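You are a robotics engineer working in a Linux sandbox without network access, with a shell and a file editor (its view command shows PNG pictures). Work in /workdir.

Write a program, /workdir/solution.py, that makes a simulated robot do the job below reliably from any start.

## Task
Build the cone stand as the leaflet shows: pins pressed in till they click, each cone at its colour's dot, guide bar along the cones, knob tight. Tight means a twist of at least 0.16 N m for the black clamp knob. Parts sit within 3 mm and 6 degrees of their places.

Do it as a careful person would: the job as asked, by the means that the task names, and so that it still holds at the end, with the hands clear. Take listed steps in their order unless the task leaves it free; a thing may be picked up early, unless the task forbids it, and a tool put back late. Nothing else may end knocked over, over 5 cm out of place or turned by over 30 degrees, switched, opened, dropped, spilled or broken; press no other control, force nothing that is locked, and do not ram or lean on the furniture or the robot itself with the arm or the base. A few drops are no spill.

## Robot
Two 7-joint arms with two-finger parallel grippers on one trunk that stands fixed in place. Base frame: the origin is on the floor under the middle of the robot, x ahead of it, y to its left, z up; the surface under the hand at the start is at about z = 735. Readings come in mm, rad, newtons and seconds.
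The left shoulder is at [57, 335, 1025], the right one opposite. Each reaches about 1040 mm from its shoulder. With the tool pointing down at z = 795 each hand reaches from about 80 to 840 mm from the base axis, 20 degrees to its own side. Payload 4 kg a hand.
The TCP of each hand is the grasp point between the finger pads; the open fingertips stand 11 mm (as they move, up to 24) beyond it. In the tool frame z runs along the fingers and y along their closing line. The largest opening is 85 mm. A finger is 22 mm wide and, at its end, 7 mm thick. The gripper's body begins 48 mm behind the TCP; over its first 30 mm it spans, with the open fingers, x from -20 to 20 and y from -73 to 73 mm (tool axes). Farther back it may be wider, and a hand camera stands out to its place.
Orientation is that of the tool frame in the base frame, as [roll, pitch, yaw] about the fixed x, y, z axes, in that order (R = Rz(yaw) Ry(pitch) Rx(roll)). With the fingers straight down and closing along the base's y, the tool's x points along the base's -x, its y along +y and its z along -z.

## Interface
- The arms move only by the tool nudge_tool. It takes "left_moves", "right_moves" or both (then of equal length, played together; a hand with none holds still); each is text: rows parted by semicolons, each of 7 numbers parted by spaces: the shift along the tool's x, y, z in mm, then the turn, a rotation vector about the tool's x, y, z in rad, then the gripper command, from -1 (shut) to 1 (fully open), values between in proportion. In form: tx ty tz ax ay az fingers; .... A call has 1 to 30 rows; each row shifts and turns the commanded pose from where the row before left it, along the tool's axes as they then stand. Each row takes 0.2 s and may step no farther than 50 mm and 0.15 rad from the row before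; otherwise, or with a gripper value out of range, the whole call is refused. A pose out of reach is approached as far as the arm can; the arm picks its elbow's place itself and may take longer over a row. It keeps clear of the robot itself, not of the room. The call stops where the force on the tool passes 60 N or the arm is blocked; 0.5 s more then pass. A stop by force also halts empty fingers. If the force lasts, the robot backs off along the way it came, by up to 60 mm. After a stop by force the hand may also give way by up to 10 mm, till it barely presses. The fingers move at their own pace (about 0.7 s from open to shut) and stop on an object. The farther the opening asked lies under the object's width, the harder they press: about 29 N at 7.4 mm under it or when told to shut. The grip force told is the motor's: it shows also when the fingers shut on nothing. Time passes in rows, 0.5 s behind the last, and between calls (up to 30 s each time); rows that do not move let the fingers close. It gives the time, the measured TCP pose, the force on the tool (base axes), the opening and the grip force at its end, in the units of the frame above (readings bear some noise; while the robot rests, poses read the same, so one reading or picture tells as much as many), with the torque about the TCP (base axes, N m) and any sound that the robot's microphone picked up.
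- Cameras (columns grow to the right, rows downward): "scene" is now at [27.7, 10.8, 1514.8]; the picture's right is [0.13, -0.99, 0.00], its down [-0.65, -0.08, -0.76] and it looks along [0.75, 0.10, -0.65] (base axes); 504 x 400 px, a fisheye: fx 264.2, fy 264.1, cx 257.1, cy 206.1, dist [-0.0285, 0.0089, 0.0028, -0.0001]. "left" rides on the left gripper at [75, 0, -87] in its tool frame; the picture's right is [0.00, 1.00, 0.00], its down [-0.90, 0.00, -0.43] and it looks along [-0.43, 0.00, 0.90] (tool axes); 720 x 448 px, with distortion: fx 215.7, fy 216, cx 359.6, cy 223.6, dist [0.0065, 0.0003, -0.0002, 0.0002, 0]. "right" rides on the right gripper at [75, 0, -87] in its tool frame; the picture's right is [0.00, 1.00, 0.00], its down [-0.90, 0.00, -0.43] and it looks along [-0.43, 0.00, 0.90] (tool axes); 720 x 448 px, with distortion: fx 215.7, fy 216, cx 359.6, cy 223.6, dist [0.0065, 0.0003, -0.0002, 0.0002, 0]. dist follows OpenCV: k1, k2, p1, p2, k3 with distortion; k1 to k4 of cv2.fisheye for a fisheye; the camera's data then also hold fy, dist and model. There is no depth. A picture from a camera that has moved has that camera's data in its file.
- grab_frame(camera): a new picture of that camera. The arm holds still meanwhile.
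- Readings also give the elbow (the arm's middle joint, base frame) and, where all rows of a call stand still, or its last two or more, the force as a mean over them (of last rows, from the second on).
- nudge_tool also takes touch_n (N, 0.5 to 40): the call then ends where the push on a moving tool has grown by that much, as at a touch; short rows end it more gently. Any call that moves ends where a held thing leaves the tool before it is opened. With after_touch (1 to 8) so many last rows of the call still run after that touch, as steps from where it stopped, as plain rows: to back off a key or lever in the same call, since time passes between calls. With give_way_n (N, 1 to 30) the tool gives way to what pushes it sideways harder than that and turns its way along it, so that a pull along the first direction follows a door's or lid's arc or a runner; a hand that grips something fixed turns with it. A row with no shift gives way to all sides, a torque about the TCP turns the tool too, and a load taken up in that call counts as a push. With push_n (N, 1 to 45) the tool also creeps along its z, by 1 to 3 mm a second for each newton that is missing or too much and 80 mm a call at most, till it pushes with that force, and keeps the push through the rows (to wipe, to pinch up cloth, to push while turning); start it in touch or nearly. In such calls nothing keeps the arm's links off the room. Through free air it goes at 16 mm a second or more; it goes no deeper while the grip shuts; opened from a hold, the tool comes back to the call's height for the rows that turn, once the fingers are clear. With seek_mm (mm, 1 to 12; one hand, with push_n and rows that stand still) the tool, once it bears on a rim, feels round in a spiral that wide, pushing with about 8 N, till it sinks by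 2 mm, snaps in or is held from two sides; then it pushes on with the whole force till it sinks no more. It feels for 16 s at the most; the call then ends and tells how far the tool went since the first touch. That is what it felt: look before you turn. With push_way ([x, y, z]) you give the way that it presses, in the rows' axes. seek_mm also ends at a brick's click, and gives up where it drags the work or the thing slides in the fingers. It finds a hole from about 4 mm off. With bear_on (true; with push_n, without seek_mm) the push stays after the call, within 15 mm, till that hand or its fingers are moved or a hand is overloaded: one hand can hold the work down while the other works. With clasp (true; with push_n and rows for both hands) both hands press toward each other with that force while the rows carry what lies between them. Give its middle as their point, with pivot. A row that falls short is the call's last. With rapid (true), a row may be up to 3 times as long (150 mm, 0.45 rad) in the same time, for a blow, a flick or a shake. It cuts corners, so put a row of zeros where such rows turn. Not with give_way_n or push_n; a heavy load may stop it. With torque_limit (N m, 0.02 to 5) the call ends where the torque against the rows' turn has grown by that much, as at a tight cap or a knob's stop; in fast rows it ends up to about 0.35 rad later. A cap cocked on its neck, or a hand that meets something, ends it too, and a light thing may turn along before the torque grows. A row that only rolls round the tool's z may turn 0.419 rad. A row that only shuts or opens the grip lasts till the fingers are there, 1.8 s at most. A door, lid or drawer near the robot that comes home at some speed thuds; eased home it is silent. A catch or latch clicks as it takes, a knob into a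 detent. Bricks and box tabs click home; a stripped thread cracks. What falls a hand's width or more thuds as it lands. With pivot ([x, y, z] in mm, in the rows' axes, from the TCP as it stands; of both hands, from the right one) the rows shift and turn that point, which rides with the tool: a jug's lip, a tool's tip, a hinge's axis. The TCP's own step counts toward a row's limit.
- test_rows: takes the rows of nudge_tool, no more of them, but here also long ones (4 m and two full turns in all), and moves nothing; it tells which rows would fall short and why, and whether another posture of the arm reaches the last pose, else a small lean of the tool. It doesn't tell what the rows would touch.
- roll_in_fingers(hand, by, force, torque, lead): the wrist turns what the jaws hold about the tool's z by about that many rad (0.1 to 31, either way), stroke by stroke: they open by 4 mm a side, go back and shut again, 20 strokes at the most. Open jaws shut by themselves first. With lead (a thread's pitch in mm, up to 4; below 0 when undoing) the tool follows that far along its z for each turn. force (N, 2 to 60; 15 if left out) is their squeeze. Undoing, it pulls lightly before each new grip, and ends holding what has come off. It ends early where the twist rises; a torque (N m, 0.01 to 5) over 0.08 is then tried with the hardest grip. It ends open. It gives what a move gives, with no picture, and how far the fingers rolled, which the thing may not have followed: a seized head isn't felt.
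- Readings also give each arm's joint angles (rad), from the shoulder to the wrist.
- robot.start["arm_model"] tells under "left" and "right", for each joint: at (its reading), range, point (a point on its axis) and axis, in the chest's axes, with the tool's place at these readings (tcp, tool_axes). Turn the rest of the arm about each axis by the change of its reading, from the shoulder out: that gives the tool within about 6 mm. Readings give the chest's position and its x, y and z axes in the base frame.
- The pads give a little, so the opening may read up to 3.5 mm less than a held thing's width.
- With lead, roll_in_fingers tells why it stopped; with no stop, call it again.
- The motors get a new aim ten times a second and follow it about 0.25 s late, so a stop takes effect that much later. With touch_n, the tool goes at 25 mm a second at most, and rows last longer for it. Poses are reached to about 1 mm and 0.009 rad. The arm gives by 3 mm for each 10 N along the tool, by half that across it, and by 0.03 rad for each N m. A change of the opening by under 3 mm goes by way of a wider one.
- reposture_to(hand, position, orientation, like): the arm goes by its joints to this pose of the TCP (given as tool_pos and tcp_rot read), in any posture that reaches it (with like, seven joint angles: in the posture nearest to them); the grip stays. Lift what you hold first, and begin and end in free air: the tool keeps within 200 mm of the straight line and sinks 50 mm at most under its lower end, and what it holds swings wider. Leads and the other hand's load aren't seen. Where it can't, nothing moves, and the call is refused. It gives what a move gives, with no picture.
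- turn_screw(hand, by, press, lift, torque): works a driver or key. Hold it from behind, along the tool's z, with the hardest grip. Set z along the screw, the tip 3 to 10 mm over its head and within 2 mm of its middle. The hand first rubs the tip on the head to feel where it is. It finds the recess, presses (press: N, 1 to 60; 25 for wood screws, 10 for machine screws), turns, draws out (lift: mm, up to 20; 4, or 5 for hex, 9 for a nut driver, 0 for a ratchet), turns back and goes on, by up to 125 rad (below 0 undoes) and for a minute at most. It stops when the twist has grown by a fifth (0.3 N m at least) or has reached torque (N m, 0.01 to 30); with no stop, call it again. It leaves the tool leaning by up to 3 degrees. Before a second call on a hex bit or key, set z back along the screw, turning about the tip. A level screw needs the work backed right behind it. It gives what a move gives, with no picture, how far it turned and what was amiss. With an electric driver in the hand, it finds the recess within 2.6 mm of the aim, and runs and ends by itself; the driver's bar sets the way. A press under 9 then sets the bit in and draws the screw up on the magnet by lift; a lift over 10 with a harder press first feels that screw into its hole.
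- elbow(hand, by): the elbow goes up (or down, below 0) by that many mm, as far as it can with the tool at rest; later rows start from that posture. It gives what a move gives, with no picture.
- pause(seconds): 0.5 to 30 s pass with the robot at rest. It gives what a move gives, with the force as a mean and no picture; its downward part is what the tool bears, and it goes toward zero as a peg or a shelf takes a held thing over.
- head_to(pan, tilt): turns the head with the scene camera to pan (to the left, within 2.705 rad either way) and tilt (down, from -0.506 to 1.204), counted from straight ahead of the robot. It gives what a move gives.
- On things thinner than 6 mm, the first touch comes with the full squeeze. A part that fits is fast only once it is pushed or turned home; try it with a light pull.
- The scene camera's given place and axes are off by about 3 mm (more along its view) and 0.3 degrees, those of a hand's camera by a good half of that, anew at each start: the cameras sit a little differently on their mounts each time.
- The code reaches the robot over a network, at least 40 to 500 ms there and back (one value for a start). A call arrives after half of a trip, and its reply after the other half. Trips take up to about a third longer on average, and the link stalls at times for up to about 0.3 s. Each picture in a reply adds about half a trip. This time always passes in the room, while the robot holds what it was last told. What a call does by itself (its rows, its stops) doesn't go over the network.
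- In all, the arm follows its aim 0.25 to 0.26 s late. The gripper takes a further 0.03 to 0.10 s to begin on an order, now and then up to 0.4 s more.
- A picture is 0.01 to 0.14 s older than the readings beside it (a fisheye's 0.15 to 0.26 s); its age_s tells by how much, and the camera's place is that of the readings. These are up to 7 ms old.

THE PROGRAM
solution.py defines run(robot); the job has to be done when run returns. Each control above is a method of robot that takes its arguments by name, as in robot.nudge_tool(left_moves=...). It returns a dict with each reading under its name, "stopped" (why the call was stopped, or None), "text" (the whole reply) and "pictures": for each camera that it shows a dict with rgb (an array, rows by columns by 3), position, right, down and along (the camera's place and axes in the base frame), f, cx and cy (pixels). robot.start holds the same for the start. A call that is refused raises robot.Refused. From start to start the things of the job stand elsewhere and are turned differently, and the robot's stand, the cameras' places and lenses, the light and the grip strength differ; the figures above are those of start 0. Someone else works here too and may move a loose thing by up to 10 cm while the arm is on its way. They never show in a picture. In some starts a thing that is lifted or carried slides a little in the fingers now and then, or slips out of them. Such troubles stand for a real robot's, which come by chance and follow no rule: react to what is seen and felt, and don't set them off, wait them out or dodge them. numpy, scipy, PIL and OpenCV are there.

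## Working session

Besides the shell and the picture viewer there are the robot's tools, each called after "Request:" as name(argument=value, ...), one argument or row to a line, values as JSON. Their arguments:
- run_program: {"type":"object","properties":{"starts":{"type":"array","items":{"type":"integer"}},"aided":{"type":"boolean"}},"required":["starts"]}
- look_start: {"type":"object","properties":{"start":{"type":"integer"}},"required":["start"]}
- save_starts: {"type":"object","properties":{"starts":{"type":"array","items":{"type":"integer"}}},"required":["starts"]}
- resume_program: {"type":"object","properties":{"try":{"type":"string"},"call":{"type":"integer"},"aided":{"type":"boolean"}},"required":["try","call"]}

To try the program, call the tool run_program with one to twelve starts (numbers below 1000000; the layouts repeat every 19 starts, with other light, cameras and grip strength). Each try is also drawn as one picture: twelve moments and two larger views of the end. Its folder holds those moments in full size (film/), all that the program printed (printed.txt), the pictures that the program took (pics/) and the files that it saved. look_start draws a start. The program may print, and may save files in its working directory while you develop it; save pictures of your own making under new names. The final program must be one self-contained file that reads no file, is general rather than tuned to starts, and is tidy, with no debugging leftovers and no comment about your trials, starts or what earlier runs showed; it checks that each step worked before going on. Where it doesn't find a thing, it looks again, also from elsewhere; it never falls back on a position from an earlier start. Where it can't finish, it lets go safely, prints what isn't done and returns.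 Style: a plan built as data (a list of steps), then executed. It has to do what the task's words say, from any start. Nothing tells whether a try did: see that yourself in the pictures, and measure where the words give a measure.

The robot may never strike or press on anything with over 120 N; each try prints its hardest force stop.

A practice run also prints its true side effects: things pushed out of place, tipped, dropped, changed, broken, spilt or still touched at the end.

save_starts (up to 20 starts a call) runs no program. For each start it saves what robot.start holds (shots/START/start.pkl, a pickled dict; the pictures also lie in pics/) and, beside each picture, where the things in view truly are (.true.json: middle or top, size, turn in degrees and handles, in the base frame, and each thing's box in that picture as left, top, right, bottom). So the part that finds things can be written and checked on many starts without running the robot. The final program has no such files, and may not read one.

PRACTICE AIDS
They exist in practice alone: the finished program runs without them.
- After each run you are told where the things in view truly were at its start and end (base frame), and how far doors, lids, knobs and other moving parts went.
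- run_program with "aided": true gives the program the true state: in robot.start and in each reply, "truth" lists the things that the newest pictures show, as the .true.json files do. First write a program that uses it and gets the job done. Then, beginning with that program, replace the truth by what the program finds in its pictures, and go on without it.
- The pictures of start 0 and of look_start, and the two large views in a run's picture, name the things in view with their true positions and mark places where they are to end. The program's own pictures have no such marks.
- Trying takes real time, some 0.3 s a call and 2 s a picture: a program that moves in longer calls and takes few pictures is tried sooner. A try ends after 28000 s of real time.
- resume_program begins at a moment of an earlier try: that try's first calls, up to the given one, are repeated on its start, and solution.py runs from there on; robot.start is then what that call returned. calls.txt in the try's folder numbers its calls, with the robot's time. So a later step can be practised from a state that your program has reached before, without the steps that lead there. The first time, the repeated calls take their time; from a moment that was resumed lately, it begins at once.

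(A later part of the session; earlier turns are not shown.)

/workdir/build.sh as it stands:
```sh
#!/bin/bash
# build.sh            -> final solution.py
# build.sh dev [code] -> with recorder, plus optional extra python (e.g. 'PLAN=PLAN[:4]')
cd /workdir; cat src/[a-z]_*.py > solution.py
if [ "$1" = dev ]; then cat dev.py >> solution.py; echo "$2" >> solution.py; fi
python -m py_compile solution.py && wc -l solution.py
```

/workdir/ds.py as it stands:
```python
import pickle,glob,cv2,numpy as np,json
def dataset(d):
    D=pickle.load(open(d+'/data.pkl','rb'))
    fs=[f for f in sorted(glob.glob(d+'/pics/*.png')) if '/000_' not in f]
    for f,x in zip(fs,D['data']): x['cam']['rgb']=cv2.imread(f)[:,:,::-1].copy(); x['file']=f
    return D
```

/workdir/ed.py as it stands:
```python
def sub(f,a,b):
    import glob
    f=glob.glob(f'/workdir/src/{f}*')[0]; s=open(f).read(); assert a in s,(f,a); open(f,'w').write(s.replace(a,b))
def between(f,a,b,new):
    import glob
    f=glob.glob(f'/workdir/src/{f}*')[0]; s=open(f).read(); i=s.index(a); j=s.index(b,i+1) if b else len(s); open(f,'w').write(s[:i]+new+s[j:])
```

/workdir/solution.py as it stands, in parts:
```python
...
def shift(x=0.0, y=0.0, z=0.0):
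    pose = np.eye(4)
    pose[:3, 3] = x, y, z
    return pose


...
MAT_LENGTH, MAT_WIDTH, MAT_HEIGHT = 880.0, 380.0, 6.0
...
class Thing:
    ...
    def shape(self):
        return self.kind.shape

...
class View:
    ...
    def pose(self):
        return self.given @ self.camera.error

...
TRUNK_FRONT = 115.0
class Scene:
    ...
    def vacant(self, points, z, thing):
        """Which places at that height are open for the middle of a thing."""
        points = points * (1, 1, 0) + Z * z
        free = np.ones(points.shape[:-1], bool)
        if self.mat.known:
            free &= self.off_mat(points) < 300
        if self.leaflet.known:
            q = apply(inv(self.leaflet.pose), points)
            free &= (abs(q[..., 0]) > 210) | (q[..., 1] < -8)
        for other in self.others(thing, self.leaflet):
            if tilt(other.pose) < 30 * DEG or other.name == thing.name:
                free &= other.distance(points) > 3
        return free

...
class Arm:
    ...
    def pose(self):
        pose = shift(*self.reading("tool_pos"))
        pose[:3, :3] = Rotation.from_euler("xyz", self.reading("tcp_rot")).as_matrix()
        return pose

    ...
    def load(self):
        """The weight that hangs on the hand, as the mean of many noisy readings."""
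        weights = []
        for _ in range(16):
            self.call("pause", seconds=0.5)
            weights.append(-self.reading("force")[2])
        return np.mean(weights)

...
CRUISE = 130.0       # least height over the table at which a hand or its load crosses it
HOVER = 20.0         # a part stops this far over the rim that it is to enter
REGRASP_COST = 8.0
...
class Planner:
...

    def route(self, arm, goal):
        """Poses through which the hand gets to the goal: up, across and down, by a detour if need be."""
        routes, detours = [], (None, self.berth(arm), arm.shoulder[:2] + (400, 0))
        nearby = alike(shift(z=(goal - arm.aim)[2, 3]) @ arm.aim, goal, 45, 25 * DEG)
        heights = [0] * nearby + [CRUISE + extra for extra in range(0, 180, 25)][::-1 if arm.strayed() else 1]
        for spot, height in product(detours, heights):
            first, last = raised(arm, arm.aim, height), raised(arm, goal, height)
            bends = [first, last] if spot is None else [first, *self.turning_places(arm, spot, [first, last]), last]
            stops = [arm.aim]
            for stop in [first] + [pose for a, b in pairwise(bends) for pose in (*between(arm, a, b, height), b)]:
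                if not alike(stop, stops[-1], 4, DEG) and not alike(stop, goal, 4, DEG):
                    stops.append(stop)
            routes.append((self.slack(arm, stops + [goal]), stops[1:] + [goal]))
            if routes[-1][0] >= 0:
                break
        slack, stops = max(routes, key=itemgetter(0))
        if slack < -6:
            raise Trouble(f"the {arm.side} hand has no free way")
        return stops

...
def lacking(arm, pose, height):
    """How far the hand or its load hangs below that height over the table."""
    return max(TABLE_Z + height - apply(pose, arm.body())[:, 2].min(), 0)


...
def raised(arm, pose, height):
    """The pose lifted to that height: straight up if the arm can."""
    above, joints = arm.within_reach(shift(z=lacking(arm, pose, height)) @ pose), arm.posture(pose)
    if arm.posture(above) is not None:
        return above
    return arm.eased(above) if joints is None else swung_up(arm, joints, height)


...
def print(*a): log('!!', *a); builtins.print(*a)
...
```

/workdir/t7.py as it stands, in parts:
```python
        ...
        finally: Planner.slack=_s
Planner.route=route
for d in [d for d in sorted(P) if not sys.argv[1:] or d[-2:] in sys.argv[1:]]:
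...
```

Request:
run_program(
  starts=[209,212,213,216,217,224,225,227],
)

```text
start 209: the program ran to its end; ended at 1377 s after 490 calls; force stops 0; side effects: none; picture: runs/023_start209/film.png
truly, at the start (base frame, mm): cone stand base middle [640.0, -110.0, 751.0], turned -90.0 degrees; grey felt pad middle [480.0, 254.0, 747.0], turned -54.0 degrees; white cone insert middle [487.0, -194.0, 758.0], turned 6.0 degrees; yellow overlock cone middle [648.0, -354.0, 789.0], turned 112.0 degrees; grey felt pad middle [568.0, 384.0, 741.0], turned -3.0 degrees; white cone insert middle [412.0, -247.0, 758.0], turned -132.0 degrees; green overlock cone middle [769.0, 266.0, 787.0], turned 123.0 degrees; grey felt pad middle [486.0, -263.0, 747.0], turned -153.0 degrees; white cone insert middle [584.0, 186.0, 758.0], turned -156.0 degrees; red overlock cone middle [698.0, -479.0, 789.0], turned -37.0 degrees; grey felt pad middle [564.0, -602.0, 741.0], turned 140.0 degrees; white cone insert middle [754.0, 347.0, 755.0], turned 31.0 degrees; blue overlock cone middle [721.0, 134.0, 789.0], turned 80.0 degrees; black lower mast middle [465.0, -402.0, 804.0], turned -90.0 degrees; silver upper mast middle [465.0, -348.0, 806.0], turned -90.0 degrees; thread guide bar middle [561.0, -91.0, 747.0], turned -91.0 degrees
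truly, at the end (base frame, mm): cone stand base middle [640.0, -110.0, 751.0], turned -90.0 degrees; grey felt pad middle [640.0, 25.0, 767.0], turned -69.0 degrees; yellow overlock cone middle [641.0, 26.0, 821.0], turned 112.0 degrees; grey felt pad middle [640.0, -55.0, 767.0], turned -49.0 degrees; green overlock cone middle [640.0, -54.0, 821.0], turned 152.0 degrees; grey felt pad middle [640.0, -244.0, 767.0], turned -153.0 degrees; red overlock cone middle [641.0, -164.0, 821.0], turned -37.0 degrees; blue overlock cone middle [640.0, -244.0, 821.0], turned 139.0 degrees; black lower mast middle [640.0, -110.0, 802.0], turned -2.0 degrees; silver upper mast middle [640.0, -110.0, 899.0], turned -88.0 degrees; thread guide bar middle [640.0, -110.0, 937.0], turned -90.0 degrees; black clamp knob middle [640.0, -110.0, 952.0], turned 110.0 degrees; mast holder middle [465.0, -375.0, 752.0], turned -90.0 degrees
blue cone at its dot: the blue cone slipped out of the right hand
The cone stand is built.
clock 1376.9 real 3242 cpu 380 MB 280

start 212: the program ran to its end; ended at 1422 s after 522 calls; force stops 0; side effects: none; picture: runs/023_start212/film.png
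truly, at the start (base frame, mm): cone stand base middle [547.0, -23.0, 751.0], turned 94.0 degrees; grey felt pad middle [535.0, 204.0, 747.0], turned -66.0 degrees; white cone insert middle [440.0, -225.0, 758.0], turned 94.0 degrees; yellow overlock cone middle [609.0, -302.0, 789.0], turned -114.0 degrees; grey felt pad middle [325.0, 299.0, 747.0], turned 163.0 degrees; white cone insert middle [302.0, 5.0, 758.0], turned 158.0 degrees; green overlock cone middle [655.0, 476.0, 783.0], turned -75.0 degrees; grey felt pad middle [466.0, -326.0, 747.0], turned -165.0 degrees; white cone insert middle [460.0, 365.0, 758.0], turned -21.0 degrees; red overlock cone middle [598.0, -448.0, 789.0], turned -32.0 degrees; grey felt pad middle [514.0, -536.0, 741.0], turned 178.0 degrees; white cone insert middle [446.0, 296.0, 758.0], turned 92.0 degrees; blue overlock cone middle [675.0, 269.0, 786.0], turned 49.0 degrees; black lower mast middle [365.0, -302.0, 804.0], turned -90.0 degrees; silver upper mast middle [365.0, -248.0, 806.0], turned -90.0 degrees; thread guide bar middle [440.0, -10.0, 747.0], turned -90.0 degrees
truly, at the end (base frame, mm): cone stand base middle [547.0, -23.0, 751.0], turned 93.0 degrees; grey felt pad middle [539.0, 112.0, 767.0], turned -67.0 degrees; yellow overlock cone middle [555.0, -158.0, 821.0], turned -114.0 degrees; grey felt pad middle [544.0, 32.0, 767.0], turned 132.0 degrees; green overlock cone middle [551.0, -78.0, 821.0], turned -135.0 degrees; grey felt pad middle [555.0, -158.0, 767.0], turned -120.0 degrees; red overlock cone middle [544.0, 33.0, 821.0], turned -32.0 degrees; grey felt pad middle [550.0, -78.0, 767.0], turned -121.0 degrees; blue overlock cone middle [539.0, 112.0, 821.0], turned -11.0 degrees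; black lower mast middle [547.0, -23.0, 802.0], turned 2.0 degrees; silver upper mast middle [547.0, -23.0, 899.0], turned -85.0 degrees; thread guide bar middle [547.0, -23.0, 937.0], turned -87.0 degrees; black clamp knob middle [547.0, -23.0, 952.0], turned 156.0 degrees; mast holder middle [364.0, -276.0, 752.0], turned -90.0 degrees
The cone stand is built.
clock 1421.9 real 3020 cpu 394 MB 281

start 213: the program ran to its end; ended at 1459 s after 546 calls; force stops 0; side effects: none; picture: runs/023_start213/film.png
truly, at the start (base frame, mm): cone stand base middle [640.0, -110.0, 751.0], turned -90.0 degrees; grey felt pad middle [471.0, 173.0, 747.0], turned -148.0 degrees; white cone insert middle [403.0, -288.0, 758.0], turned 85.0 degrees; yellow overlock cone middle [591.0, -358.0, 789.0], turned 175.0 degrees; grey felt pad middle [570.0, 401.0, 741.0], turned 71.0 degrees; white cone insert middle [565.0, -426.0, 758.0], turned 58.0 degrees; green overlock cone middle [663.0, 403.0, 760.0], turned 170.0 degrees; grey felt pad middle [489.0, -498.0, 747.0], turned -89.0 degrees; white cone insert middle [750.0, 138.0, 758.0], turned 18.0 degrees; red overlock cone middle [701.0, -546.0, 789.0], turned 48.0 degrees; grey felt pad middle [758.0, -347.0, 746.0], turned 37.0 degrees; white cone insert middle [434.0, 402.0, 752.0], turned 70.0 degrees; blue overlock cone middle [664.0, 125.0, 789.0], turned -105.0 degrees; black lower mast middle [465.0, -402.0, 804.0], turned -90.0 degrees; silver upper mast middle [465.0, -348.0, 806.0], turned -90.0 degrees; thread guide bar middle [540.0, -110.0, 747.0], turned -90.0 degrees
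truly, at the end (base frame, mm): cone stand base middle [640.0, -110.0, 751.0], turned -90.0 degrees; grey felt pad middle [641.0, 25.0, 767.0], turned -178.0 degrees; yellow overlock cone middle [640.0, 25.0, 821.0], turned 175.0 degrees; grey felt pad middle [641.0, -55.0, 767.0], turned 37.0 degrees; white cone insert middle [640.0, -245.0, 790.0], turned 58.0 degrees; green overlock cone middle [641.0, -55.0, 821.0], turned -124.0 degrees; grey felt pad middle [640.0, -165.0, 767.0], turned -30.0 degrees; red overlock cone middle [640.0, -164.0, 821.0], turned 48.0 degrees; grey felt pad middle [640.0, -245.0, 767.0], turned 66.0 degrees; blue overlock cone middle [640.0, -245.0, 821.0], turned -105.0 degrees; black lower mast middle [640.0, -110.0, 802.0], turned -2.0 degrees; silver upper mast middle [640.0, -110.0, 899.0], turned -88.0 degrees; thread guide bar middle [640.0, -110.0, 937.0], turned -90.0 degrees; cone pin middle [640.0, -245.0, 786.0], turned -90.0 degrees; black clamp knob middle [640.0, -110.0, 952.0], turned -36.0 degrees; mast holder middle [465.0, -375.0, 752.0], turned -90.0 degrees
green cone at its dot: the green cone slipped out of the left hand
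The cone stand is built.
clock 1459.1 real 3205 cpu 393 MB 397

start 216: the program ran to its end; ended at 1390 s after 492 calls; force stops 0; side effects: none; picture: runs/023_start216/film.png
truly, at the start (base frame, mm): cone stand base middle [540.0, 40.0, 751.0], turned -90.0 degrees; grey felt pad middle [517.0, 315.0, 747.0], turned -88.0 degrees; white cone insert middle [287.0, 23.0, 756.0], turned 77.0 degrees; yellow overlock cone middle [575.0, -282.0, 789.0], turned -75.0 degrees; grey felt pad middle [368.0, 332.0, 747.0], turned 51.0 degrees; white cone insert middle [287.0, -270.0, 756.0], turned 97.0 degrees; green overlock cone middle [511.0, 473.0, 789.0], turned -26.0 degrees; grey felt pad middle [675.0, -211.0, 744.0], turned 91.0 degrees; white cone insert middle [641.0, 89.0, 758.0], turned 89.0 degrees; red overlock cone middle [600.0, -474.0, 759.0], turned -3.0 degrees; grey felt pad middle [344.0, -88.0, 747.0], turned 30.0 degrees; white cone insert middle [521.0, 388.0, 758.0], turned -114.0 degrees; blue overlock cone middle [653.0, 348.0, 789.0], turned -147.0 degrees; black lower mast middle [365.0, -252.0, 804.0], turned -90.0 degrees; silver upper mast middle [365.0, -198.0, 806.0], turned -90.0 degrees; thread guide bar middle [440.0, 40.0, 747.0], turned -90.0 degrees
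truly, at the end (base frame, mm): cone stand base middle [540.0, 40.0, 751.0], turned -90.0 degrees; grey felt pad middle [541.0, 175.0, 767.0], turned -88.0 degrees; yellow overlock cone middle [541.0, 175.0, 821.0], turned -75.0 degrees; grey felt pad middle [540.0, 95.0, 767.0], turned 6.0 degrees; green overlock cone middle [540.0, 94.0, 821.0], turned -87.0 degrees; grey felt pad middle [540.0, -95.0, 767.0], turned 106.0 degrees; red overlock cone middle [540.0, -15.0, 821.0], turned 150.0 degrees; grey felt pad middle [540.0, -15.0, 767.0], turned 30.0 degrees; blue overlock cone middle [540.0, -95.0, 821.0], turned 168.0 degrees; black lower mast middle [540.0, 40.0, 802.0], turned -2.0 degrees; silver upper mast middle [540.0, 40.0, 899.0], turned -88.0 degrees; thread guide bar middle [540.0, 40.0, 937.0], turned -90.0 degrees; black clamp knob middle [540.0, 40.0, 952.0], turned 107.0 degrees; mast holder middle [365.0, -225.0, 752.0], turned -90.0 degrees
The cone stand is built.
clock 1389.9 real 3045 cpu 370 MB 279

start 217: the program ran to its end; ended at 2068 s after 602 calls; force stops 0; side effects: os holder on the floor; picture: runs/023_start217/film.png
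truly, at the start (base frame, mm): cone stand base middle [540.0, 40.0, 751.0], turned -90.0 degrees; grey felt pad middle [570.0, 502.0, 744.0], turned -15.0 degrees; white cone insert middle [646.0, -90.0, 758.0], turned 51.0 degrees; yellow overlock cone middle [571.0, -196.0, 789.0], turned -61.0 degrees; grey felt pad middle [656.0, 400.0, 747.0], turned -6.0 degrees; white cone insert middle [302.0, -204.0, 758.0], turned 77.0 degrees; green overlock cone middle [494.0, 369.0, 789.0], turned 102.0 degrees; grey felt pad middle [411.0, -402.0, 747.0], turned -173.0 degrees; white cone insert middle [288.0, 377.0, 757.0], turned -136.0 degrees; red overlock cone middle [536.0, -315.0, 789.0], turned 77.0 degrees; grey felt pad middle [670.0, -418.0, 744.0], turned -75.0 degrees; white cone insert middle [544.0, 265.0, 758.0], turned -171.0 degrees; blue overlock cone middle [727.0, 319.0, 759.0], turned -90.0 degrees; black lower mast middle [365.0, -252.0, 804.0], turned -90.0 degrees; silver upper mast middle [365.0, -198.0, 806.0], turned -90.0 degrees; thread guide bar middle [431.0, -38.0, 747.0], turned 92.0 degrees
truly, at the end (base frame, mm): cone stand base middle [540.0, 41.0, 751.0], turned -90.0 degrees; grey felt pad middle [540.0, 96.0, 767.0], turned -83.0 degrees; white cone insert middle [540.0, -94.0, 790.0], turned 58.0 degrees; yellow overlock cone middle [571.0, -196.0, 789.0], turned -61.0 degrees; grey felt pad middle [540.0, 176.0, 767.0], turned -11.0 degrees; white cone insert middle [539.0, 175.0, 790.0], turned 78.0 degrees; green overlock cone middle [494.0, 369.0, 789.0], turned 102.0 degrees; grey felt pad middle [540.0, -95.0, 767.0], turned -78.0 degrees; red overlock cone middle [536.0, -315.0, 789.0], turned 77.0 degrees;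 grey felt pad middle [541.0, -15.0, 767.0], turned -15.0 degrees; white cone insert middle [541.0, -15.0, 790.0], turned -171.0 degrees; blue overlock cone middle [727.0, 319.0, 759.0], turned -90.0 degrees; black lower mast middle [365.0, -252.0, 804.0], turned -90.0 degrees; silver upper mast middle [365.0, -198.0, 806.0], turned -90.0 degrees; thread guide bar middle [333.0, 418.0, 747.0], turned 180.0 degrees; black clamp knob middle [305.0, -318.0, 750.0], turned 24.0 degrees
insert at -135 mm: the insert slipped out of the left hand
insert at -55 mm: no insert can be reached
insert at -55 mm: no insert is to be seen
insert at -55 mm: no insert can be reached
insert at -55 mm: no insert can be reached
insert at -55 mm: no insert can be reached
insert at -55 mm: no insert can be reached
insert at -55 mm: no insert can be reached
insert at -55 mm: no insert can be reached
Not done: insert at -55 mm; red cone at its dot; yellow cone at its dot; green cone at its dot; blue cone at its dot; black mast into the base; silver mast into the black one; guide bar onto the mast; knob onto the stud; knob tight; guide bar along the cones
clock 2067.8 real 3083 cpu 781 MB 398

start 224: the program ran to its end; ended at 1409 s after 498 calls; force stops 0; side effects: none; picture: runs/023_start224/film.png
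truly, at the start (base frame, mm): cone stand base middle [590.0, -60.0, 751.0], turned -90.0 degrees; grey felt pad middle [400.0, 371.0, 747.0], turned -116.0 degrees; white cone insert middle [365.0, 171.0, 758.0], turned -171.0 degrees; yellow overlock cone middle [672.0, -298.0, 789.0], turned 106.0 degrees; grey felt pad middle [687.0, 72.0, 747.0], turned 93.0 degrees; white cone insert middle [396.0, -169.0, 758.0], turned -58.0 degrees; green overlock cone middle [667.0, 309.0, 789.0], turned 4.0 degrees; grey felt pad middle [527.0, -495.0, 747.0], turned -161.0 degrees; white cone insert middle [537.0, 426.0, 752.0], turned -94.0 degrees; red overlock cone middle [678.0, -429.0, 789.0], turned -42.0 degrees; grey felt pad middle [526.0, -295.0, 747.0], turned -176.0 degrees; white cone insert middle [493.0, 266.0, 758.0], turned 31.0 degrees; blue overlock cone middle [650.0, 196.0, 789.0], turned 147.0 degrees; black lower mast middle [415.0, -352.0, 804.0], turned -90.0 degrees; silver upper mast middle [415.0, -298.0, 806.0], turned -90.0 degrees; thread guide bar middle [490.0, -60.0, 747.0], turned -90.0 degrees
truly, at the end (base frame, mm): cone stand base middle [590.0, -60.0, 751.0], turned -90.0 degrees; grey felt pad middle [591.0, 75.0, 767.0], turned -134.0 degrees; yellow overlock cone middle [591.0, 75.0, 821.0], turned 106.0 degrees; grey felt pad middle [590.0, -115.0, 767.0], turned 63.0 degrees; green overlock cone middle [591.0, -5.0, 821.0], turned -41.0 degrees; grey felt pad middle [590.0, -5.0, 767.0], turned -101.0 degrees; red overlock cone middle [591.0, -115.0, 821.0], turned -42.0 degrees; grey felt pad middle [591.0, -195.0, 767.0], turned -146.0 degrees; blue overlock cone middle [590.0, -195.0, 821.0], turned 149.0 degrees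; black lower mast middle [590.0, -60.0, 802.0], turned -3.0 degrees; silver upper mast middle [590.0, -60.0, 899.0], turned -89.0 degrees; thread guide bar middle [590.0, -60.0, 937.0], turned -91.0 degrees; black clamp knob middle [590.0, -60.0, 952.0], turned 9.0 degrees; mast holder middle [415.0, -325.0, 752.0], turned -90.0 degrees
blue cone at its dot: the blue cone has slid to its end in the left hand
The cone stand is built.
clock 1409.1 real 3182 cpu 373 MB 281

start 225: the program ran to its end; ended at 1667 s after 551 calls; force stops 0; side effects: none; picture: runs/023_start225/film.png
truly, at the start (base frame, mm): cone stand base middle [590.0, -60.0, 751.0], turned -90.0 degrees; grey felt pad middle [404.0, 206.0, 747.0], turned 91.0 degrees; white cone insert middle [687.0, 20.0, 758.0], turned -153.0 degrees; yellow overlock cone middle [604.0, -347.0, 789.0], turned 85.0 degrees; grey felt pad middle [560.0, 362.0, 747.0], turned -123.0 degrees; white cone insert middle [692.0, -229.0, 758.0], turned -65.0 degrees; green overlock cone middle [657.0, 332.0, 789.0], turned -89.0 degrees; grey felt pad middle [382.0, -520.0, 744.0], turned -86.0 degrees; white cone insert middle [690.0, 130.0, 758.0], turned 149.0 degrees; red overlock cone middle [599.0, -573.0, 760.0], turned 159.0 degrees; grey felt pad middle [694.0, -476.0, 747.0], turned -114.0 degrees; white cone insert middle [628.0, 240.0, 758.0], turned -109.0 degrees; blue overlock cone middle [534.0, 183.0, 789.0], turned -165.0 degrees; black lower mast middle [415.0, -352.0, 804.0], turned -90.0 degrees; silver upper mast middle [415.0, -298.0, 806.0], turned -90.0 degrees; thread guide bar middle [513.0, -77.0, 747.0], turned 88.0 degrees
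truly, at the end (base frame, mm): cone stand base middle [590.0, -60.0, 751.0], turned -90.0 degrees; grey felt pad middle [590.0, -115.0, 767.0], turned 75.0 degrees; yellow overlock cone middle [591.0, 75.0, 821.0], turned 84.0 degrees; grey felt pad middle [591.0, 75.0, 767.0], turned -123.0 degrees; green overlock cone middle [590.0, -5.0, 821.0], turned -134.0 degrees; grey felt pad middle [590.0, -5.0, 767.0], turned -93.0 degrees; red overlock cone middle [591.0, -115.0, 821.0], turned 15.0 degrees; grey felt pad middle [590.0, -195.0, 767.0], turned -70.0 degrees; blue overlock cone middle [591.0, -195.0, 821.0], turned -165.0 degrees; black lower mast middle [590.0, -60.0, 802.0], turned -3.0 degrees; silver upper mast middle [590.0, -60.0, 899.0], turned -89.0 degrees; thread guide bar middle [590.0, -60.0, 937.0], turned -91.0 degrees; black clamp knob middle [590.0, -60.0, 952.0], turned 33.0 degrees; mast holder middle [415.0, -325.0, 752.0], turned -90.0 degrees
pad at +55 mm: the pad can't be put there as it is held
pad at +55 mm: the pad can't be put there as it is held
The cone stand is built.
clock 1667.3 real 3306 cpu 400 MB 282

start 227: the program ran to its end; ended at 1417 s after 501 calls; force stops 0; side effects: none; picture: runs/023_start227/film.png
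truly, at the start (base frame, mm): cone stand base middle [633.0, -62.0, 751.0], turned 84.0 degrees; grey felt pad middle [474.0, 296.0, 747.0], turned 46.0 degrees; white cone insert middle [348.0, 8.0, 758.0], turned -126.0 degrees; yellow overlock cone middle [655.0, -306.0, 789.0], turned 92.0 degrees; grey felt pad middle [711.0, 455.0, 741.0], turned 41.0 degrees; white cone insert middle [411.0, -457.0, 758.0], turned 56.0 degrees; green overlock cone middle [686.0, 297.0, 789.0], turned 50.0 degrees; grey felt pad middle [578.0, -588.0, 741.0], turned 76.0 degrees; white cone insert middle [526.0, 215.0, 758.0], turned 75.0 degrees; red overlock cone middle [641.0, -404.0, 789.0], turned 163.0 degrees; grey felt pad middle [499.0, -283.0, 747.0], turned 91.0 degrees; white cone insert middle [499.0, 399.0, 752.0], turned 180.0 degrees; blue overlock cone middle [619.0, 174.0, 789.0], turned 127.0 degrees; black lower mast middle [415.0, -352.0, 804.0], turned -90.0 degrees; silver upper mast middle [415.0, -298.0, 806.0], turned -90.0 degrees; thread guide bar middle [490.0, -60.0, 747.0], turned -90.0 degrees
truly, at the end (base frame, mm): cone stand base middle [633.0, -62.0, 751.0], turned 84.0 degrees; grey felt pad middle [646.0, 73.0, 767.0], turned 1.0 degrees; yellow overlock cone middle [620.0, -196.0, 821.0], turned 92.0 degrees; grey felt pad middle [628.0, -117.0, 767.0], turned -19.0 degrees; green overlock cone middle [628.0, -116.0, 821.0], turned 5.0 degrees; red overlock cone middle [639.0, -7.0, 821.0], turned 164.0 degrees; grey felt pad middle [639.0, -7.0, 767.0], turned 121.0 degrees; blue overlock cone middle [647.0, 72.0, 821.0], turned 82.0 degrees; black lower mast middle [633.0, -62.0, 802.0], turned -7.0 degrees; silver upper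 mast middle [633.0, -62.0, 899.0], turned -94.0 degrees; thread guide bar middle [633.0, -62.0, 937.0], turned -96.0 degrees; black clamp knob middle [633.0, -62.0, 952.0], turned -103.0 degrees; mast holder middle [415.0, -325.0, 752.0], turned -90.0 degrees
The cone stand is built.
clock 1417.4 real 3060 cpu 409 MB 283
```

```bash
cd /workdir; sed -n '/== insert at -135/,$p' runs/023_start217/log.txt | cut -c1-200 | head -40; echo ......; grep -E 'find insert True|first_move|^!!' runs/023_start217/log.txt | sed -n '/slipped/,$p' | cut -c1-140 | head -50
```

```text
== insert at -135 mm call 231 clock 598.6 real 1320
  first_move insert [287.9 376.6 757. ] 2.5 left z[ -0.9  -0.  -10. ] x[10.   0.  -0.9]
  first_move insert [287.9 376.6 757. ] 2.5 left z[ -0.9  -0.  -10. ] x[10.   0.  -0.9]
   232 +4.2 l repost e[0.3 0.1 0.6] dj0.03 j7=-0.6 @[540.8 -14.7 886.6] F[ 0.7 -1.3  1. ] w49.3/0.0 
   233 +2.4 l repost e[-0.2  0.6  0.5] dj0.02 j7=-0.2 @[480.5 237.4 900. ] F[0.5 0.5 0.4] w49.3/0.0 
   234 +2.6 l repost e[-0.7  0.6 -0.3] dj0.07 j7=0.2 @[288.9 377.2 886.6] F[0.1 0.  0.1] w49.3/0.2 
   235 +1.8 l repost e[-0.3  0.3  0.3] dj0.02 j7=0.1 @[289.3 376.9 823.1] F[ 0.3  0.3 -0.3] w49.3/0.1 
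   236 look left
  confirm insert True [287.9 376.8 756.9] t18.8 0.78
  first_move insert [287.9 376.8 756.9] 2.5 left z[ -0.9   0.  -10. ] x[10.  -0.  -0.9]
   237 +8.2 l rows15 [ 5.1 -0.2 56. ] g49 touch_n=4.5 @[289.4 377.3 766.4] F[-0.7  0.8  0.1] w49.3/0.1 
   238 look left
  confirm insert True [288.  376.9 757.2] t18.6 0.74
   239 +4.9 l rows2 [0. 0. 0.] g0  @[289.9 377.2 766.5] F[-0.2 -0.9  0.7] w34.1/27.0 
   240 +3.3 l rows12 [ -5.1   0.  -56. ] g0 touch_n=8.0 @[290.4 376.9 824. ] F[ 0.1  0.1 -1.4] w34.1/26.2 
   241 +2.5 l repost e[-0.1  0.2 -0.3] dj0.02 j7=0.2 @[289.4 377.  895.6] F[-0.2  0.2  0.4] w0.0/20.6 stopped (left hand): the held thing left the tool; the comma heard: thud, thud
   242 +1.9 l rows5 [0. 0. 0.] g0  @[289.3 377.  895.5] F[ 0.2  0.1 -0.3] w0.0/20.7 
!! insert at -135 mm: the insert slipped out of the left hand
   243 +8.5 l repost e[-0.2  0.1 -0.2] dj0.07 j7=2.7 @[237.7 307.1 954.8] F[ 0.  -0.4  0.2] w0.0/20.4 
   244 +2.1 l rows2 [0. 0. 0.] g85  @[237.7 307.1 954.8] F[-0.3 -0.5 -0.4] w84.8/0.2 
   245 look left
   246 +2.4 l repost e[ 0.2  0.8 -0.5] dj0.11 j7=2.8 @[338.1 377.8 954.5] F[ 0.9 -0.2 -0.2] w84.8/0.0 
   247 look left
   248 +17.0 l repost e[-0.4  0.2  0.3] dj0.05 j7=-2.5 @[237.5 447.2 955.3] F[ 0.2 -0.1 -0.5] w84.8/0.0 
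   249 look left
  find insert False [287.9 377.  886.3] t18.7 0.00
   250 +19.9 l repost e[0.1 0.1 0.1] dj0.04 j7=-2.7 @[294.8 361.7 876.1] F[-0.2  0.2 -0.2] w84.8/0.0 
   251 +1.7 l repost e[ 0.   0.  -0.2] dj0.05 j7=-2.7 @[294.7 361.6 824.7] F[-0.2 -0.4  0.1] w84.8/0.0 
   252 look left
   253 +2.3 l repost e[ 0.4 -0.3  0.2] dj0.04 j7=-2.7 @[295.1 361.3 876.2] F[0.3 0.5 0.9] w84.8/0.3 
   254 +12.6 l repost e[ 0.1  0.2 -0.1] dj0.07 j7=1.2 @[295.4 315.  875.9] F[-0.7  0.3  0.4] w84.8/0.0 
   255 +1.7 l repost e[-0.6 -0.2 -0.1] dj0.06 j7=1.2 @[294.7 314.6 824.8] F[0.3 0.8 0.3] w84.8/0.0 
   256 look left
   257 +2.3 l repost e[ 0.1  0.  -0.1] dj0.08 j7=1.2 @[295.4 314.8 875.9] F[ 0.3  0.4 -0.9] w84.8/0.0 
   258 +4.2 l repost e[ 0.2 -0.2  0. ] dj0.06 j7=0.1 @[294.9 361.4 876. ] F[-0.4 -1.  -1.3] w84.8/0.0 
   259 +1.7 l repost e[-0.2  0.  -0.2] dj0.03 j7=0.1 @[294.5 361.6 824.7] F[0.  0.2 0.1] w84.8/0.2 
   260 look left
  find insert False [287.9 377.  886.3] t18.7 0.00
   261 +9.4 l repost e[ 0.2 -0.1  0.2] dj0.03 j7=0.1 @[294.9 361.5 876.2] F[-0.2 -1.1 -0.5] w84.8/0.0 
   262 +9.7 l repost e[-0.1 -0.2 -0.4] dj0.05 j7=-2.9 @[296.  328.5 875.6] F[ 0.2 -0.3 -0.1] w84.8/0.0 
......
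!! insert at -135 mm: the insert slipped out of the left hand
  find insert True [ 89.8 319.7 752.5] t90.0 0.57
  first_move insert [ 302.4 -204.6  758. ] 2.7 right z[  0.   0. -10.] x[-9.7  2.6 -0. ]
  first_move insert [ 302.4 -204.6  758. ] 2.7 right z[  0.   0. -10.] x[-9.7  2.6 -0. ]
  first_move insert [ 302.4 -204.2  758. ] 2.6 right z[  0.  -0. -10.] x[-9.7  2.6 -0. ]
  first_move insert [ 89.8 319.7 752.5] inf
  first_move bar [431.3 -38.2 747. ] 0.1 left z[  0.   0. -10.] x[  0.4 -10.   -0. ] stage [334.1 417.1 741. ] [0. 0. 1.]
  first_move bar [431.3 -38.2 747. ] 0.1 left z[  0.   0. -10.] x[  0.4 -10.   -0. ] stage [334.1 417.1 741. ] [0. 0. 1.]
  first_move bar [431.2 -38.1 747. ] 0.1 left z[ -0.  -0. -10.] x[  0.4 -10.    0. ] stage [334.1 417.1 741. ] [0. 0. 1.]
  first_move insert [ 89.8 319.7 752.5] inf
  first_move insert [ 89.8 319.7 752.5] inf
!! insert at -55 mm: no insert can be reached
!! insert at -55 mm: no insert is to be seen
  find insert True [ 89.9 321.6 752.4] t90.0 0.59
  first_move insert [ 89.9 321.6 752.4] inf
  first_move insert [ 89.9 321.6 752.4] inf
!! insert at -55 mm: no insert can be reached
  find insert True [ 90.1 320.7 752.4] t90.0 0.42
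  first_move insert [ 90.1 320.7 752.4] inf
  first_move insert [ 90.1 320.7 752.4] inf
!! insert at -55 mm: no insert can be reached
  find insert True [ 89.5 319.1 752.5] t90.0 0.52
  first_move insert [ 89.5 319.1 752.5] inf
  first_move insert [ 89.5 319.1 752.5] inf
!! insert at -55 mm: no insert can be reached
  find insert True [ 89.3 319.3 752.5] t90.0 0.53
  first_move insert [ 89.3 319.3 752.5] inf
  first_move insert [ 89.3 319.3 752.5] inf
!! insert at -55 mm: no insert can be reached
  find insert True [ 89.6 319.9 752.5] t90.0 0.39
  first_move insert [ 89.6 319.9 752.5] inf
  first_move insert [ 89.6 319.9 752.5] inf
!! insert at -55 mm: no insert can be reached
  find insert True [ 89.8 320.2 752.5] t90.0 0.58
  first_move insert [ 89.8 320.2 752.5] inf
  first_move insert [ 89.8 320.2 752.5] inf
!! insert at -55 mm: no insert can be reached
!! Not done: insert at -55 mm; red cone at its dot; yellow cone at its dot; green cone at its dot; blue cone at its dot; black mast into the
!! clock 2067.8 real 3083 cpu 781 MB 398
```

```bash
cd /workdir && grep -vE 'repost|look (left|right)|confirm_base True' runs/023_start225/log.txt | sed -n '/== pad at +55/,/== pad at -135/p' | cut -c1-200 | head -50; grep -hB3 -E '^!!.*(slipped|slid)' runs/02[03]_start[12]??/log.txt | cut -c1-175
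```

```text
== pad at +55 mm call 136 clock 351.7 real 966
  first_move pad [403.6 205.9 747. ] 1.4 left z[ 2.  -0.5 -9.8] x[ 9.4 -2.5  2.1]
  first_move pad [403.6 205.9 747. ] 1.4 left z[ 2.  -0.5 -9.8] x[ 9.4 -2.5  2.1]
   137 +6.1 l rows2 [0. 0. 0.] g70  @[ 322.7  412.2 1034.7] F[-0.2  0.   0.1] w69.9/0.1 
  confirm pad True [403.4 205.9 747. ] t0.0 0.77
  first_move pad [403.4 205.9 747. ] 1.4 left z[ 2.  -0.5 -9.8] x[ 9.4 -2.5  2.1]
   144 +7.6 l rows9 [-6.8  0.  31.3] g70 touch_n=4.5 @[400.  206.6 764. ] F[ 0.2 -0.2  0.9] w69.9/0.1 
  confirm pad True [403.5 206.  747. ] t0.0 0.80
   146 +5.3 l rows2 [0. 0. 0.] g0  @[400.2 206.6 764.3] F[0.9 0.1 0.3] w54.3/34.6 
   147 +2.3 l rows7 [  6.7   0.  -31.3] g0 touch_n=8.0 @[401.1 207.1 796.1] F[ 0.1  0.1 -0.4] w54.3/34.4 
  held_pose pad d[ 0.9 -0.  -4.4] 0.0 0.46>0.76 [ 590.8 -115.1  851.4] t0.2
!! pad at +55 mm: the pad can't be put there as it is held
!! pad at +55 mm: the pad can't be put there as it is held
  held_pose pad d[0. 0. 0.] 0.0 0.79>0.79 [ 387.1 -138.1  777. ] t0.1
   157 +3.6 l rows18 [-14.5   0.   68.5] g0 touch_n=4.5 @[ 384.6 -135.2  763.1] F[ 0.9 -0.3  0.1] w54.3/34.0 stopped in row 9 (left hand): the force on the tool changed 
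   158 +1.6 l rows2 [0. 0. 0.] g70  @[ 384.6 -135.2  763. ] F[0.8 1.  0.3] w70.6/0.1 
   159 +2.1 l rows6 [  5.3   0.2 -25.9] g70 touch_n=8.0 @[ 384.5 -135.4  789.4] F[-0.6 -0.2  0.1] w70.6/0.1 
  confirm pad True [ 386.4 -137.3  747. ] t0.0 0.71
  first_move pad [ 386.4 -137.3  747. ] 0.0 right z[  0.  -0. -10.] x[ 8.7  5.  -0. ]
  first_move pad [ 386.4 -137.3  747. ] 0.0 right z[  0.  -0. -10.] x[ 8.7  5.  -0. ]
  confirm pad True [ 386.7 -137.2  747. ] t0.0 0.82
  first_move pad [ 386.7 -137.2  747. ] 0.0 right z[  0.  -0. -10.] x[8.7 5.  0. ]
   169 +6.8 r rows9 [ 0.2  0.1 32. ] g70 touch_n=4.5 @[ 386.7 -137.7  762.2] F[-0.5 -1.  -0.4] w70.0/0.1 
  confirm pad True [ 386.6 -137.2  747. ] t0.0 0.81
   171 +4.9 r rows2 [0. 0. 0.] g0  @[ 386.8 -137.6  762.5] F[0.1 0.1 0.4] w55.9/35.0 
   172 +2.4 r rows7 [  0.   0. -32.] g0 touch_n=8.0 @[ 386.6 -136.7  794. ] F[-0.2  0.2 -0.6] w55.9/35.3 
  held_pose pad d[0. 0. 0.] 0.0 0.66>0.66 [ 590.8 -114.4  846.9] t0.1
  held_pose pad d[0. 0. 0.] 0.0 0.65>0.65 [ 590.6 -115.   846.6] t0.1
   179 +6.7 r rows24 [ 0.2 -0.2 92. ] g0 touch_n=4.5 @[ 590.2 -115.   782.3] F[ 0.2 -0.8 -0.3] w55.9/35.3 stopped in row 23 (right hand): the force on the tool change
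  lower (0, 0) h0.1 miss [-0.1 -0.1]
   180 +1.5 r rows2 [0. 0. 0.] g70  @[ 590.2 -115.   782.3] F[0.4 1.  0.8] w70.0/0.1 
   181 +4.1 r rows16 [ -0.1  -0.1 -79.9] g70 touch_n=8.0 @[ 590.4 -115.5  862.2] F[0.2 0.4 0.1] w70.0/0.1 
  confirm_seated pad True [ 590.5 -115.   767. ] t0.0 0.68 off [ 0.2 -0.2  0. ]
== pad at -135 mm call 182 clock 463.2 real 1115
   277 +1.5 r repost e[-0.2 -0.2  0.5] dj0.03 j7=-0.1 @[677.2 -88.9 891.5] F[-0.2 -0.4 -0.3] w34.8/32.5 
   278 +2.1 r repost e[26.3 21.4  1.6] dj0.12 j7=-0.0 @[ 616.8 -173.5  892.6] F[ 0.9 -0.8  0. ] w0.2/25.6 stopped (right hand): the held thing left the tool; the comm heard: t
   279 +1.6 r rows5 [0. 0. 0.] g0  @[ 616.1 -172.5  892.2] F[-0.2  0.3  0.1] w0.2/25.8 
!! insert at +135 mm: the insert slipped out of the right hand
--
   310 +2.8 r rows11 [  0.   0. -53.] g0 touch_n=8.0 @[ 389.9 -202.3  819.4] F[-0.1 -0.1 -0.5] w34.8/32.1 
   311 +1.8 r repost e[ 0.1 -0.   0.3] dj0.02 j7=-0.1 @[ 389.4 -203.1  891.2] F[ 0.6  0.  -0.8] w21.4/1.7  heard: thud
   312 +1.1 r rows5 [0. 0. 0.] g0  @[ 389.2 -203.2  890.8] F[-0.6 -0.6  0. ] w0.1/24.2 stopped in row 2 (right hand): the held thing left the tool;
!! insert at +55 mm: the insert slipped out of the right hand
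--
  lower (0, -1) h13.9 miss [-0.6  1.2]
   64 +1.6 r rows5 [ -0.5   1.3 -20.1] g0 touch_n=8.0 @[ 542.5 -193.6  845.8] F[-0.4  0.4  1.3] w0.1/26.0 
   65 +0.9 r rows5 [0. 0. 0.] g0  @[ 542.2 -193.6  845.4] F[-0.1 -0.1 -0.1] w0.1/25.1 stopped in row 2 (right hand): the held thing left the tool;
!! pin at +135 mm: the pin slipped out of the right hand
--
  confirm_base True [540.3 -59.4 751. ] t0.0 h-90.0 ERR [0.3 0.6 0. ] t0 h-90.0 0.73
   219 +4.0 l rows24 [-0.1  0.1 92. ] g0 touch_n=4.5 @[ 540.2 -114.4  816. ] F[-0.8 -0.5  0.3] w12.2/33.5 stopped in row 15 (left hand): the force on the tool changed
   220 +1.7 l rows5 [0. 0. 0.] g0  @[ 540.2 -114.5  816. ] F[-0.8 -0.5  0.9] w12.2/34.2 
!! pad at +55 mm: the pad has slid to its end in the left hand
--
   367 +1.6 r repost e[0.5 0.3 0.3] dj0.02 j7=0.0 @[ 465.2 -347.6  974.1] F[ 0.6  0.3 -0.6] w13.7/28.5 
   368 +2.7 r repost e[0.3 0.3 0.2] dj0.01 j7=-0.2 @[ 581.  -245.9  984.7] F[0.  0.3 0.7] w0.1/22.0 stopped (right hand): the held thing left the tool; the comm heard: thud
   369 +1.0 r rows5 [0. 0. 0.] g0  @[ 581.  -246.   984.8] F[0.3 1.  0. ] w0.1/22.0 stopped in row 1 (right hand): the held thing left the tool;
!! silver mast into the black one: the upper mast slipped out of the right hand
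--
   459 +2.7 l repost e[ 0.1  0.1 -0.1] dj0.01 j7=-0.2 @[623.6 275.5 993.5] F[-0.4 -1.3 -1.8] w19.7/28.8 
   460 +2.4 l repost e[-4.4 37.8 -4.1] dj0.13 j7=0.3 @[ 678.   129.8 1009.8] F[ 0.  -0.5  0.4] w0.0/23.1 stopped (left hand): the held thing left the tool; the comma heard: th
   461 +1.7 l rows5 [0. 0. 0.] g0  @[ 678.   131.8 1010.1] F[-0.3 -0.2  0.4] w0.0/23.4 
!! guide bar onto the mast: the bar slipped out of the left hand
--
   334 +1.7 r repost e[-0.2 -0.5  0.4] dj0.06 j7=-0.1 @[716.6 131.8 955.5] F[ 0.   0.4 -0.5] w48.9/41.3 
   335 +3.1 r repost e[0.1 0.1 0.2] dj0.03 j7=0.3 @[723.2 -64.6 962.6] F[-0.1 -0.6 -0.2] w0.0/33.4 stopped (right hand): the held thing left the tool; the comm heard: thud
   336 +1.7 r rows5 [0. 0. 0.] g0  @[723.2 -64.6 962.6] F[0.1 0.5 0.1] w0.0/34.4 
!! blue cone at its dot: the blue cone slipped out of the right hand
--
   366 +3.2 l rows13 [ 52.5   0.  -32.8] g0 touch_n=8.0 @[663.3 420.4 826.7] F[-0.2  0.4 -1.4] w48.2/30.6 
   367 +2.2 l repost e[-0.2  0.7 -0. ] dj0.06 j7=2.1 @[662.7 420.6 944.7] F[-0.5 -0.2  0.1] w0.0/25.1 stopped (left hand): the held thing left the tool; the comma heard: thud
   368 +1.6 l rows5 [0. 0. 0.] g0  @[662.6 420.6 944.5] F[ 0.3  0.4 -0.5] w0.0/24.1 
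!! green cone at its dot: the green cone slipped out of the left hand
--
   240 +3.3 l rows12 [ -5.1   0.  -56. ] g0 touch_n=8.0 @[290.4 376.9 824. ] F[ 0.1  0.1 -1.4] w34.1/26.2 
   241 +2.5 l repost e[-0.1  0.2 -0.3] dj0.02 j7=0.2 @[289.4 377.  895.6] F[-0.2  0.2  0.4] w0.0/20.6 stopped (left hand): the held thing left the tool; the comma heard: thud,
   242 +1.9 l rows5 [0. 0. 0.] g0  @[289.3 377.  895.5] F[ 0.2  0.1 -0.3] w0.0/20.7 
!! insert at -135 mm: the insert slipped out of the left hand
--
   334 +6.3 l rows2 [0. 0. 0.] g0  @[647.  196.3 808.5] F[0.  0.2 3. ] w48.5/33.0 
   335 +3.8 l rows15 [ 15.    0.  -70.4] g0 touch_n=8.0 @[646.6 195.7 879.7] F[ 0.1  0.6 -0.9] w45.1/34.2 
   336 +1.8 l rows5 [0. 0. 0.] g0  @[646.5 195.7 879.3] F[-0.1 -0.4 -1.2] w45.1/33.2 
!! blue cone at its dot: the blue cone has slid to its end in the left hand
```

```bash
cd /workdir && cat > tmp/p3.py <<'EOF'
from ed import *
sub('f_','''    def route(self, arm, goal):''','''    def take_offs(self, arm, height):
        """Poses to which the hand may rise. A load had better move away from the table's edge meanwhile."""
        edge = self.scene.mat.pose[0, 3] - MAT_WIDTH / 2 if arm.held else -np.inf
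        inward = min(edge + EDGE_ROOM - arm.aim[0, 3], 1.5 * lacking(arm, arm.aim, height))
        return [raised(arm, shift(x) @ arm.aim, height) for x in ([inward, 0] if inward > 10 else [0])]

    def route(self, arm, goal):''')
sub('f_','''        for spot, height in product(detours, heights):
            first, last = raised(arm, arm.aim, height), raised(arm, goal, height)
''','''        rises = [(height, first) for height in heights for first in self.take_offs(arm, height)]
        for spot, (height, first) in product(detours, rises):
            last = raised(arm, goal, height)
''')
sub('f_','''HOVER = 20.0 ''','''EDGE_ROOM = 110.0    # a load is carried this far inside the mat's front edge, where it can be
HOVER = 20.0 ''')
sub('d_','''        free = np.ones(points.shape[:-1], bool)
''','''        free = points[..., 0] > TRUNK_FRONT
''')
EOF
python - < tmp/p3.py && ./build.sh && python - <<'EOF'
import pickle
P=pickle.load(open('/workdir/tmp/poses.pkl','rb')); print(sorted(P))
EOF
awk 'length>118' solution.py; python -m pyflakes solution.py 2>&1 | head
```

```text
2030 solution.py
['runs/009_start20', 'runs/009_start22', 'runs/009_start23', 'runs/009_start24', 'runs/009_start26', 'runs/009_start27', 'runs/009_start31', 'runs/009_start35']
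python3.13: No module named pyflakes
```

```bash
cd /workdir && sed 's/^Planner.route=route/def route2(p,arm,goal):\n    r=route(p,arm,goal)\n    if arm.held and arm.aim[0,3]<p.scene.mat.pose[0,3]-90: print("      ",arm.held.name,arm.aim[:3,3].round(),*[s[:3,3].round() for s in r])\n    return r\nPlanner.route=route2/' t7.py > tmp/t7b.py; (python - 26 < tmp/t7b.py > tmp/a.txt 2>&1 & python - 27 < tmp/t7b.py > tmp/b.txt 2>&1; wait); cut -c1-170 tmp/a.txt tmp/b.txt
```

```text
runs/009_start26 [539.9  39.8 751. ]
       pin [360.  66. 869.] [387.  66. 931.] [540. -95. 931.] [540. -95. 847.]
       pin [360. 112. 869.] [387. 112. 931.] [540. -15. 931.] [540. -15. 847.]
       pin [360. 158. 869.] [387. 158. 931.] [540. 175. 931.] [540. 175. 847.]
       pin [360. 204. 869.] [387. 204. 931.] [540.  95. 931.] [540.  95. 847.]
       pad [344. -88. 795.] [387. -88. 887.] [540. -15. 887.] [540. -15. 863.]
       pad [368. 332. 795.] [387. 332. 887.] [540.  95. 887.] [540.  95. 863.]
       insert [272.  31. 822.] [386.  31. 897.] [470.   3. 897.] [540. -15. 893.] [540. -15. 869.]
   insert at +55 mm insert [286.6  23.1 756.3] 16 left 0.4 0.4 0.0 tilts 16 0 
       insert [ 284. -260.  826.] [ 348. -224. 1030.] [ 462.  -80. 1061.] [ 536.   91. 1020.] [536.  91. 871.]
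   insert at -55 mm insert [ 287.2 -270.1  756.3] 17 right 4.5 2.8 0.9 tilts 12 24 
   red cone at its dot red cone [ 599.6 -472.8  759.4] 94 right 24.4 3.2 0.3 tilts 4 8 stage [ 337.  -107.9  768.8] [ 0.   1.  -0.1]
       red cone [337. -43. 833.] [387. -43. 895.] [626. -38. 927.] [731.  -4. 932.] [689.   6. 933.] [538. -22. 930.] [538. -22. 906.]
   red cone at its dot red cone [337.  -60.  765.4] 94 left 9.6 6.3 2.1 tilts 58 36 
       lower mast [ 365. -252.  904.] [ 387. -252.  990.] [ 499. -120. 1008.] [540.  40. 990.] [540.  40. 881.]
       upper mast [ 365. -198.  908.] [ 387. -198.  974.] [540.  40. 974.] [540.  40. 960.]
       knob [ 307. -388.  808.] [ 307. -388.  893.] [ 515. -227.  955.] [ 542.   38. 1001.]
  jumps 166 69
runs/009_start27 [539.8  39.7 751. ]
       pin [360.  66. 869.] [386.  66. 931.] [540. -95. 931.] [540. -95. 847.]
       pin [360. 112. 869.] [386. 112. 931.] [540. -15. 931.] [540. -15. 847.]
       pin [360. 158. 869.] [386. 158. 931.] [540. 175. 931.] [540. 175. 847.]
       pin [361. 204. 869.] [386. 204. 931.] [540.  95. 931.] [540.  95. 847.]
   pad at +135 mm pad [ 411.1 -401.2  747.4] 14 right 0.3 0.3 0.0 tilts 14 0 
   pad at -135 mm pad [656.3 400.1 747.2] 13 left 0.3 0.3 0.0 tilts 13 0 
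       insert [290. 377. 823.] [386. 377. 897.] [495. 292. 902.] [544. 174. 891.] [544. 174. 867.]
   insert at -135 mm insert [288.  377.1 756.6] 19 left 2.5 0.8 0.9 tilts 5 24 
       insert [ 302. -204.  820.] [ 302. -204.  916.] [460. -54. 939.] [540.  95. 916.] [540.  95. 867.]
   blue cone at its dot blue cone [726.7 318.4 759.4] 94 left 20.9 5.3 14.0 tilts 16 90 
       lower mast [ 365. -252.  904.] [ 386. -252.  990.] [ 498. -120. 1008.] [540.  40. 990.] [540.  40. 881.]
       upper mast [ 365. -198.  908.] [ 386. -198.  974.] [540.  40. 974.] [540.  40. 960.]
       knob [ 308. -317.  805.] [ 308. -317.  917.] [ 494. -164.  969.] [ 542.   38. 1002.]
  jumps 164 63
```

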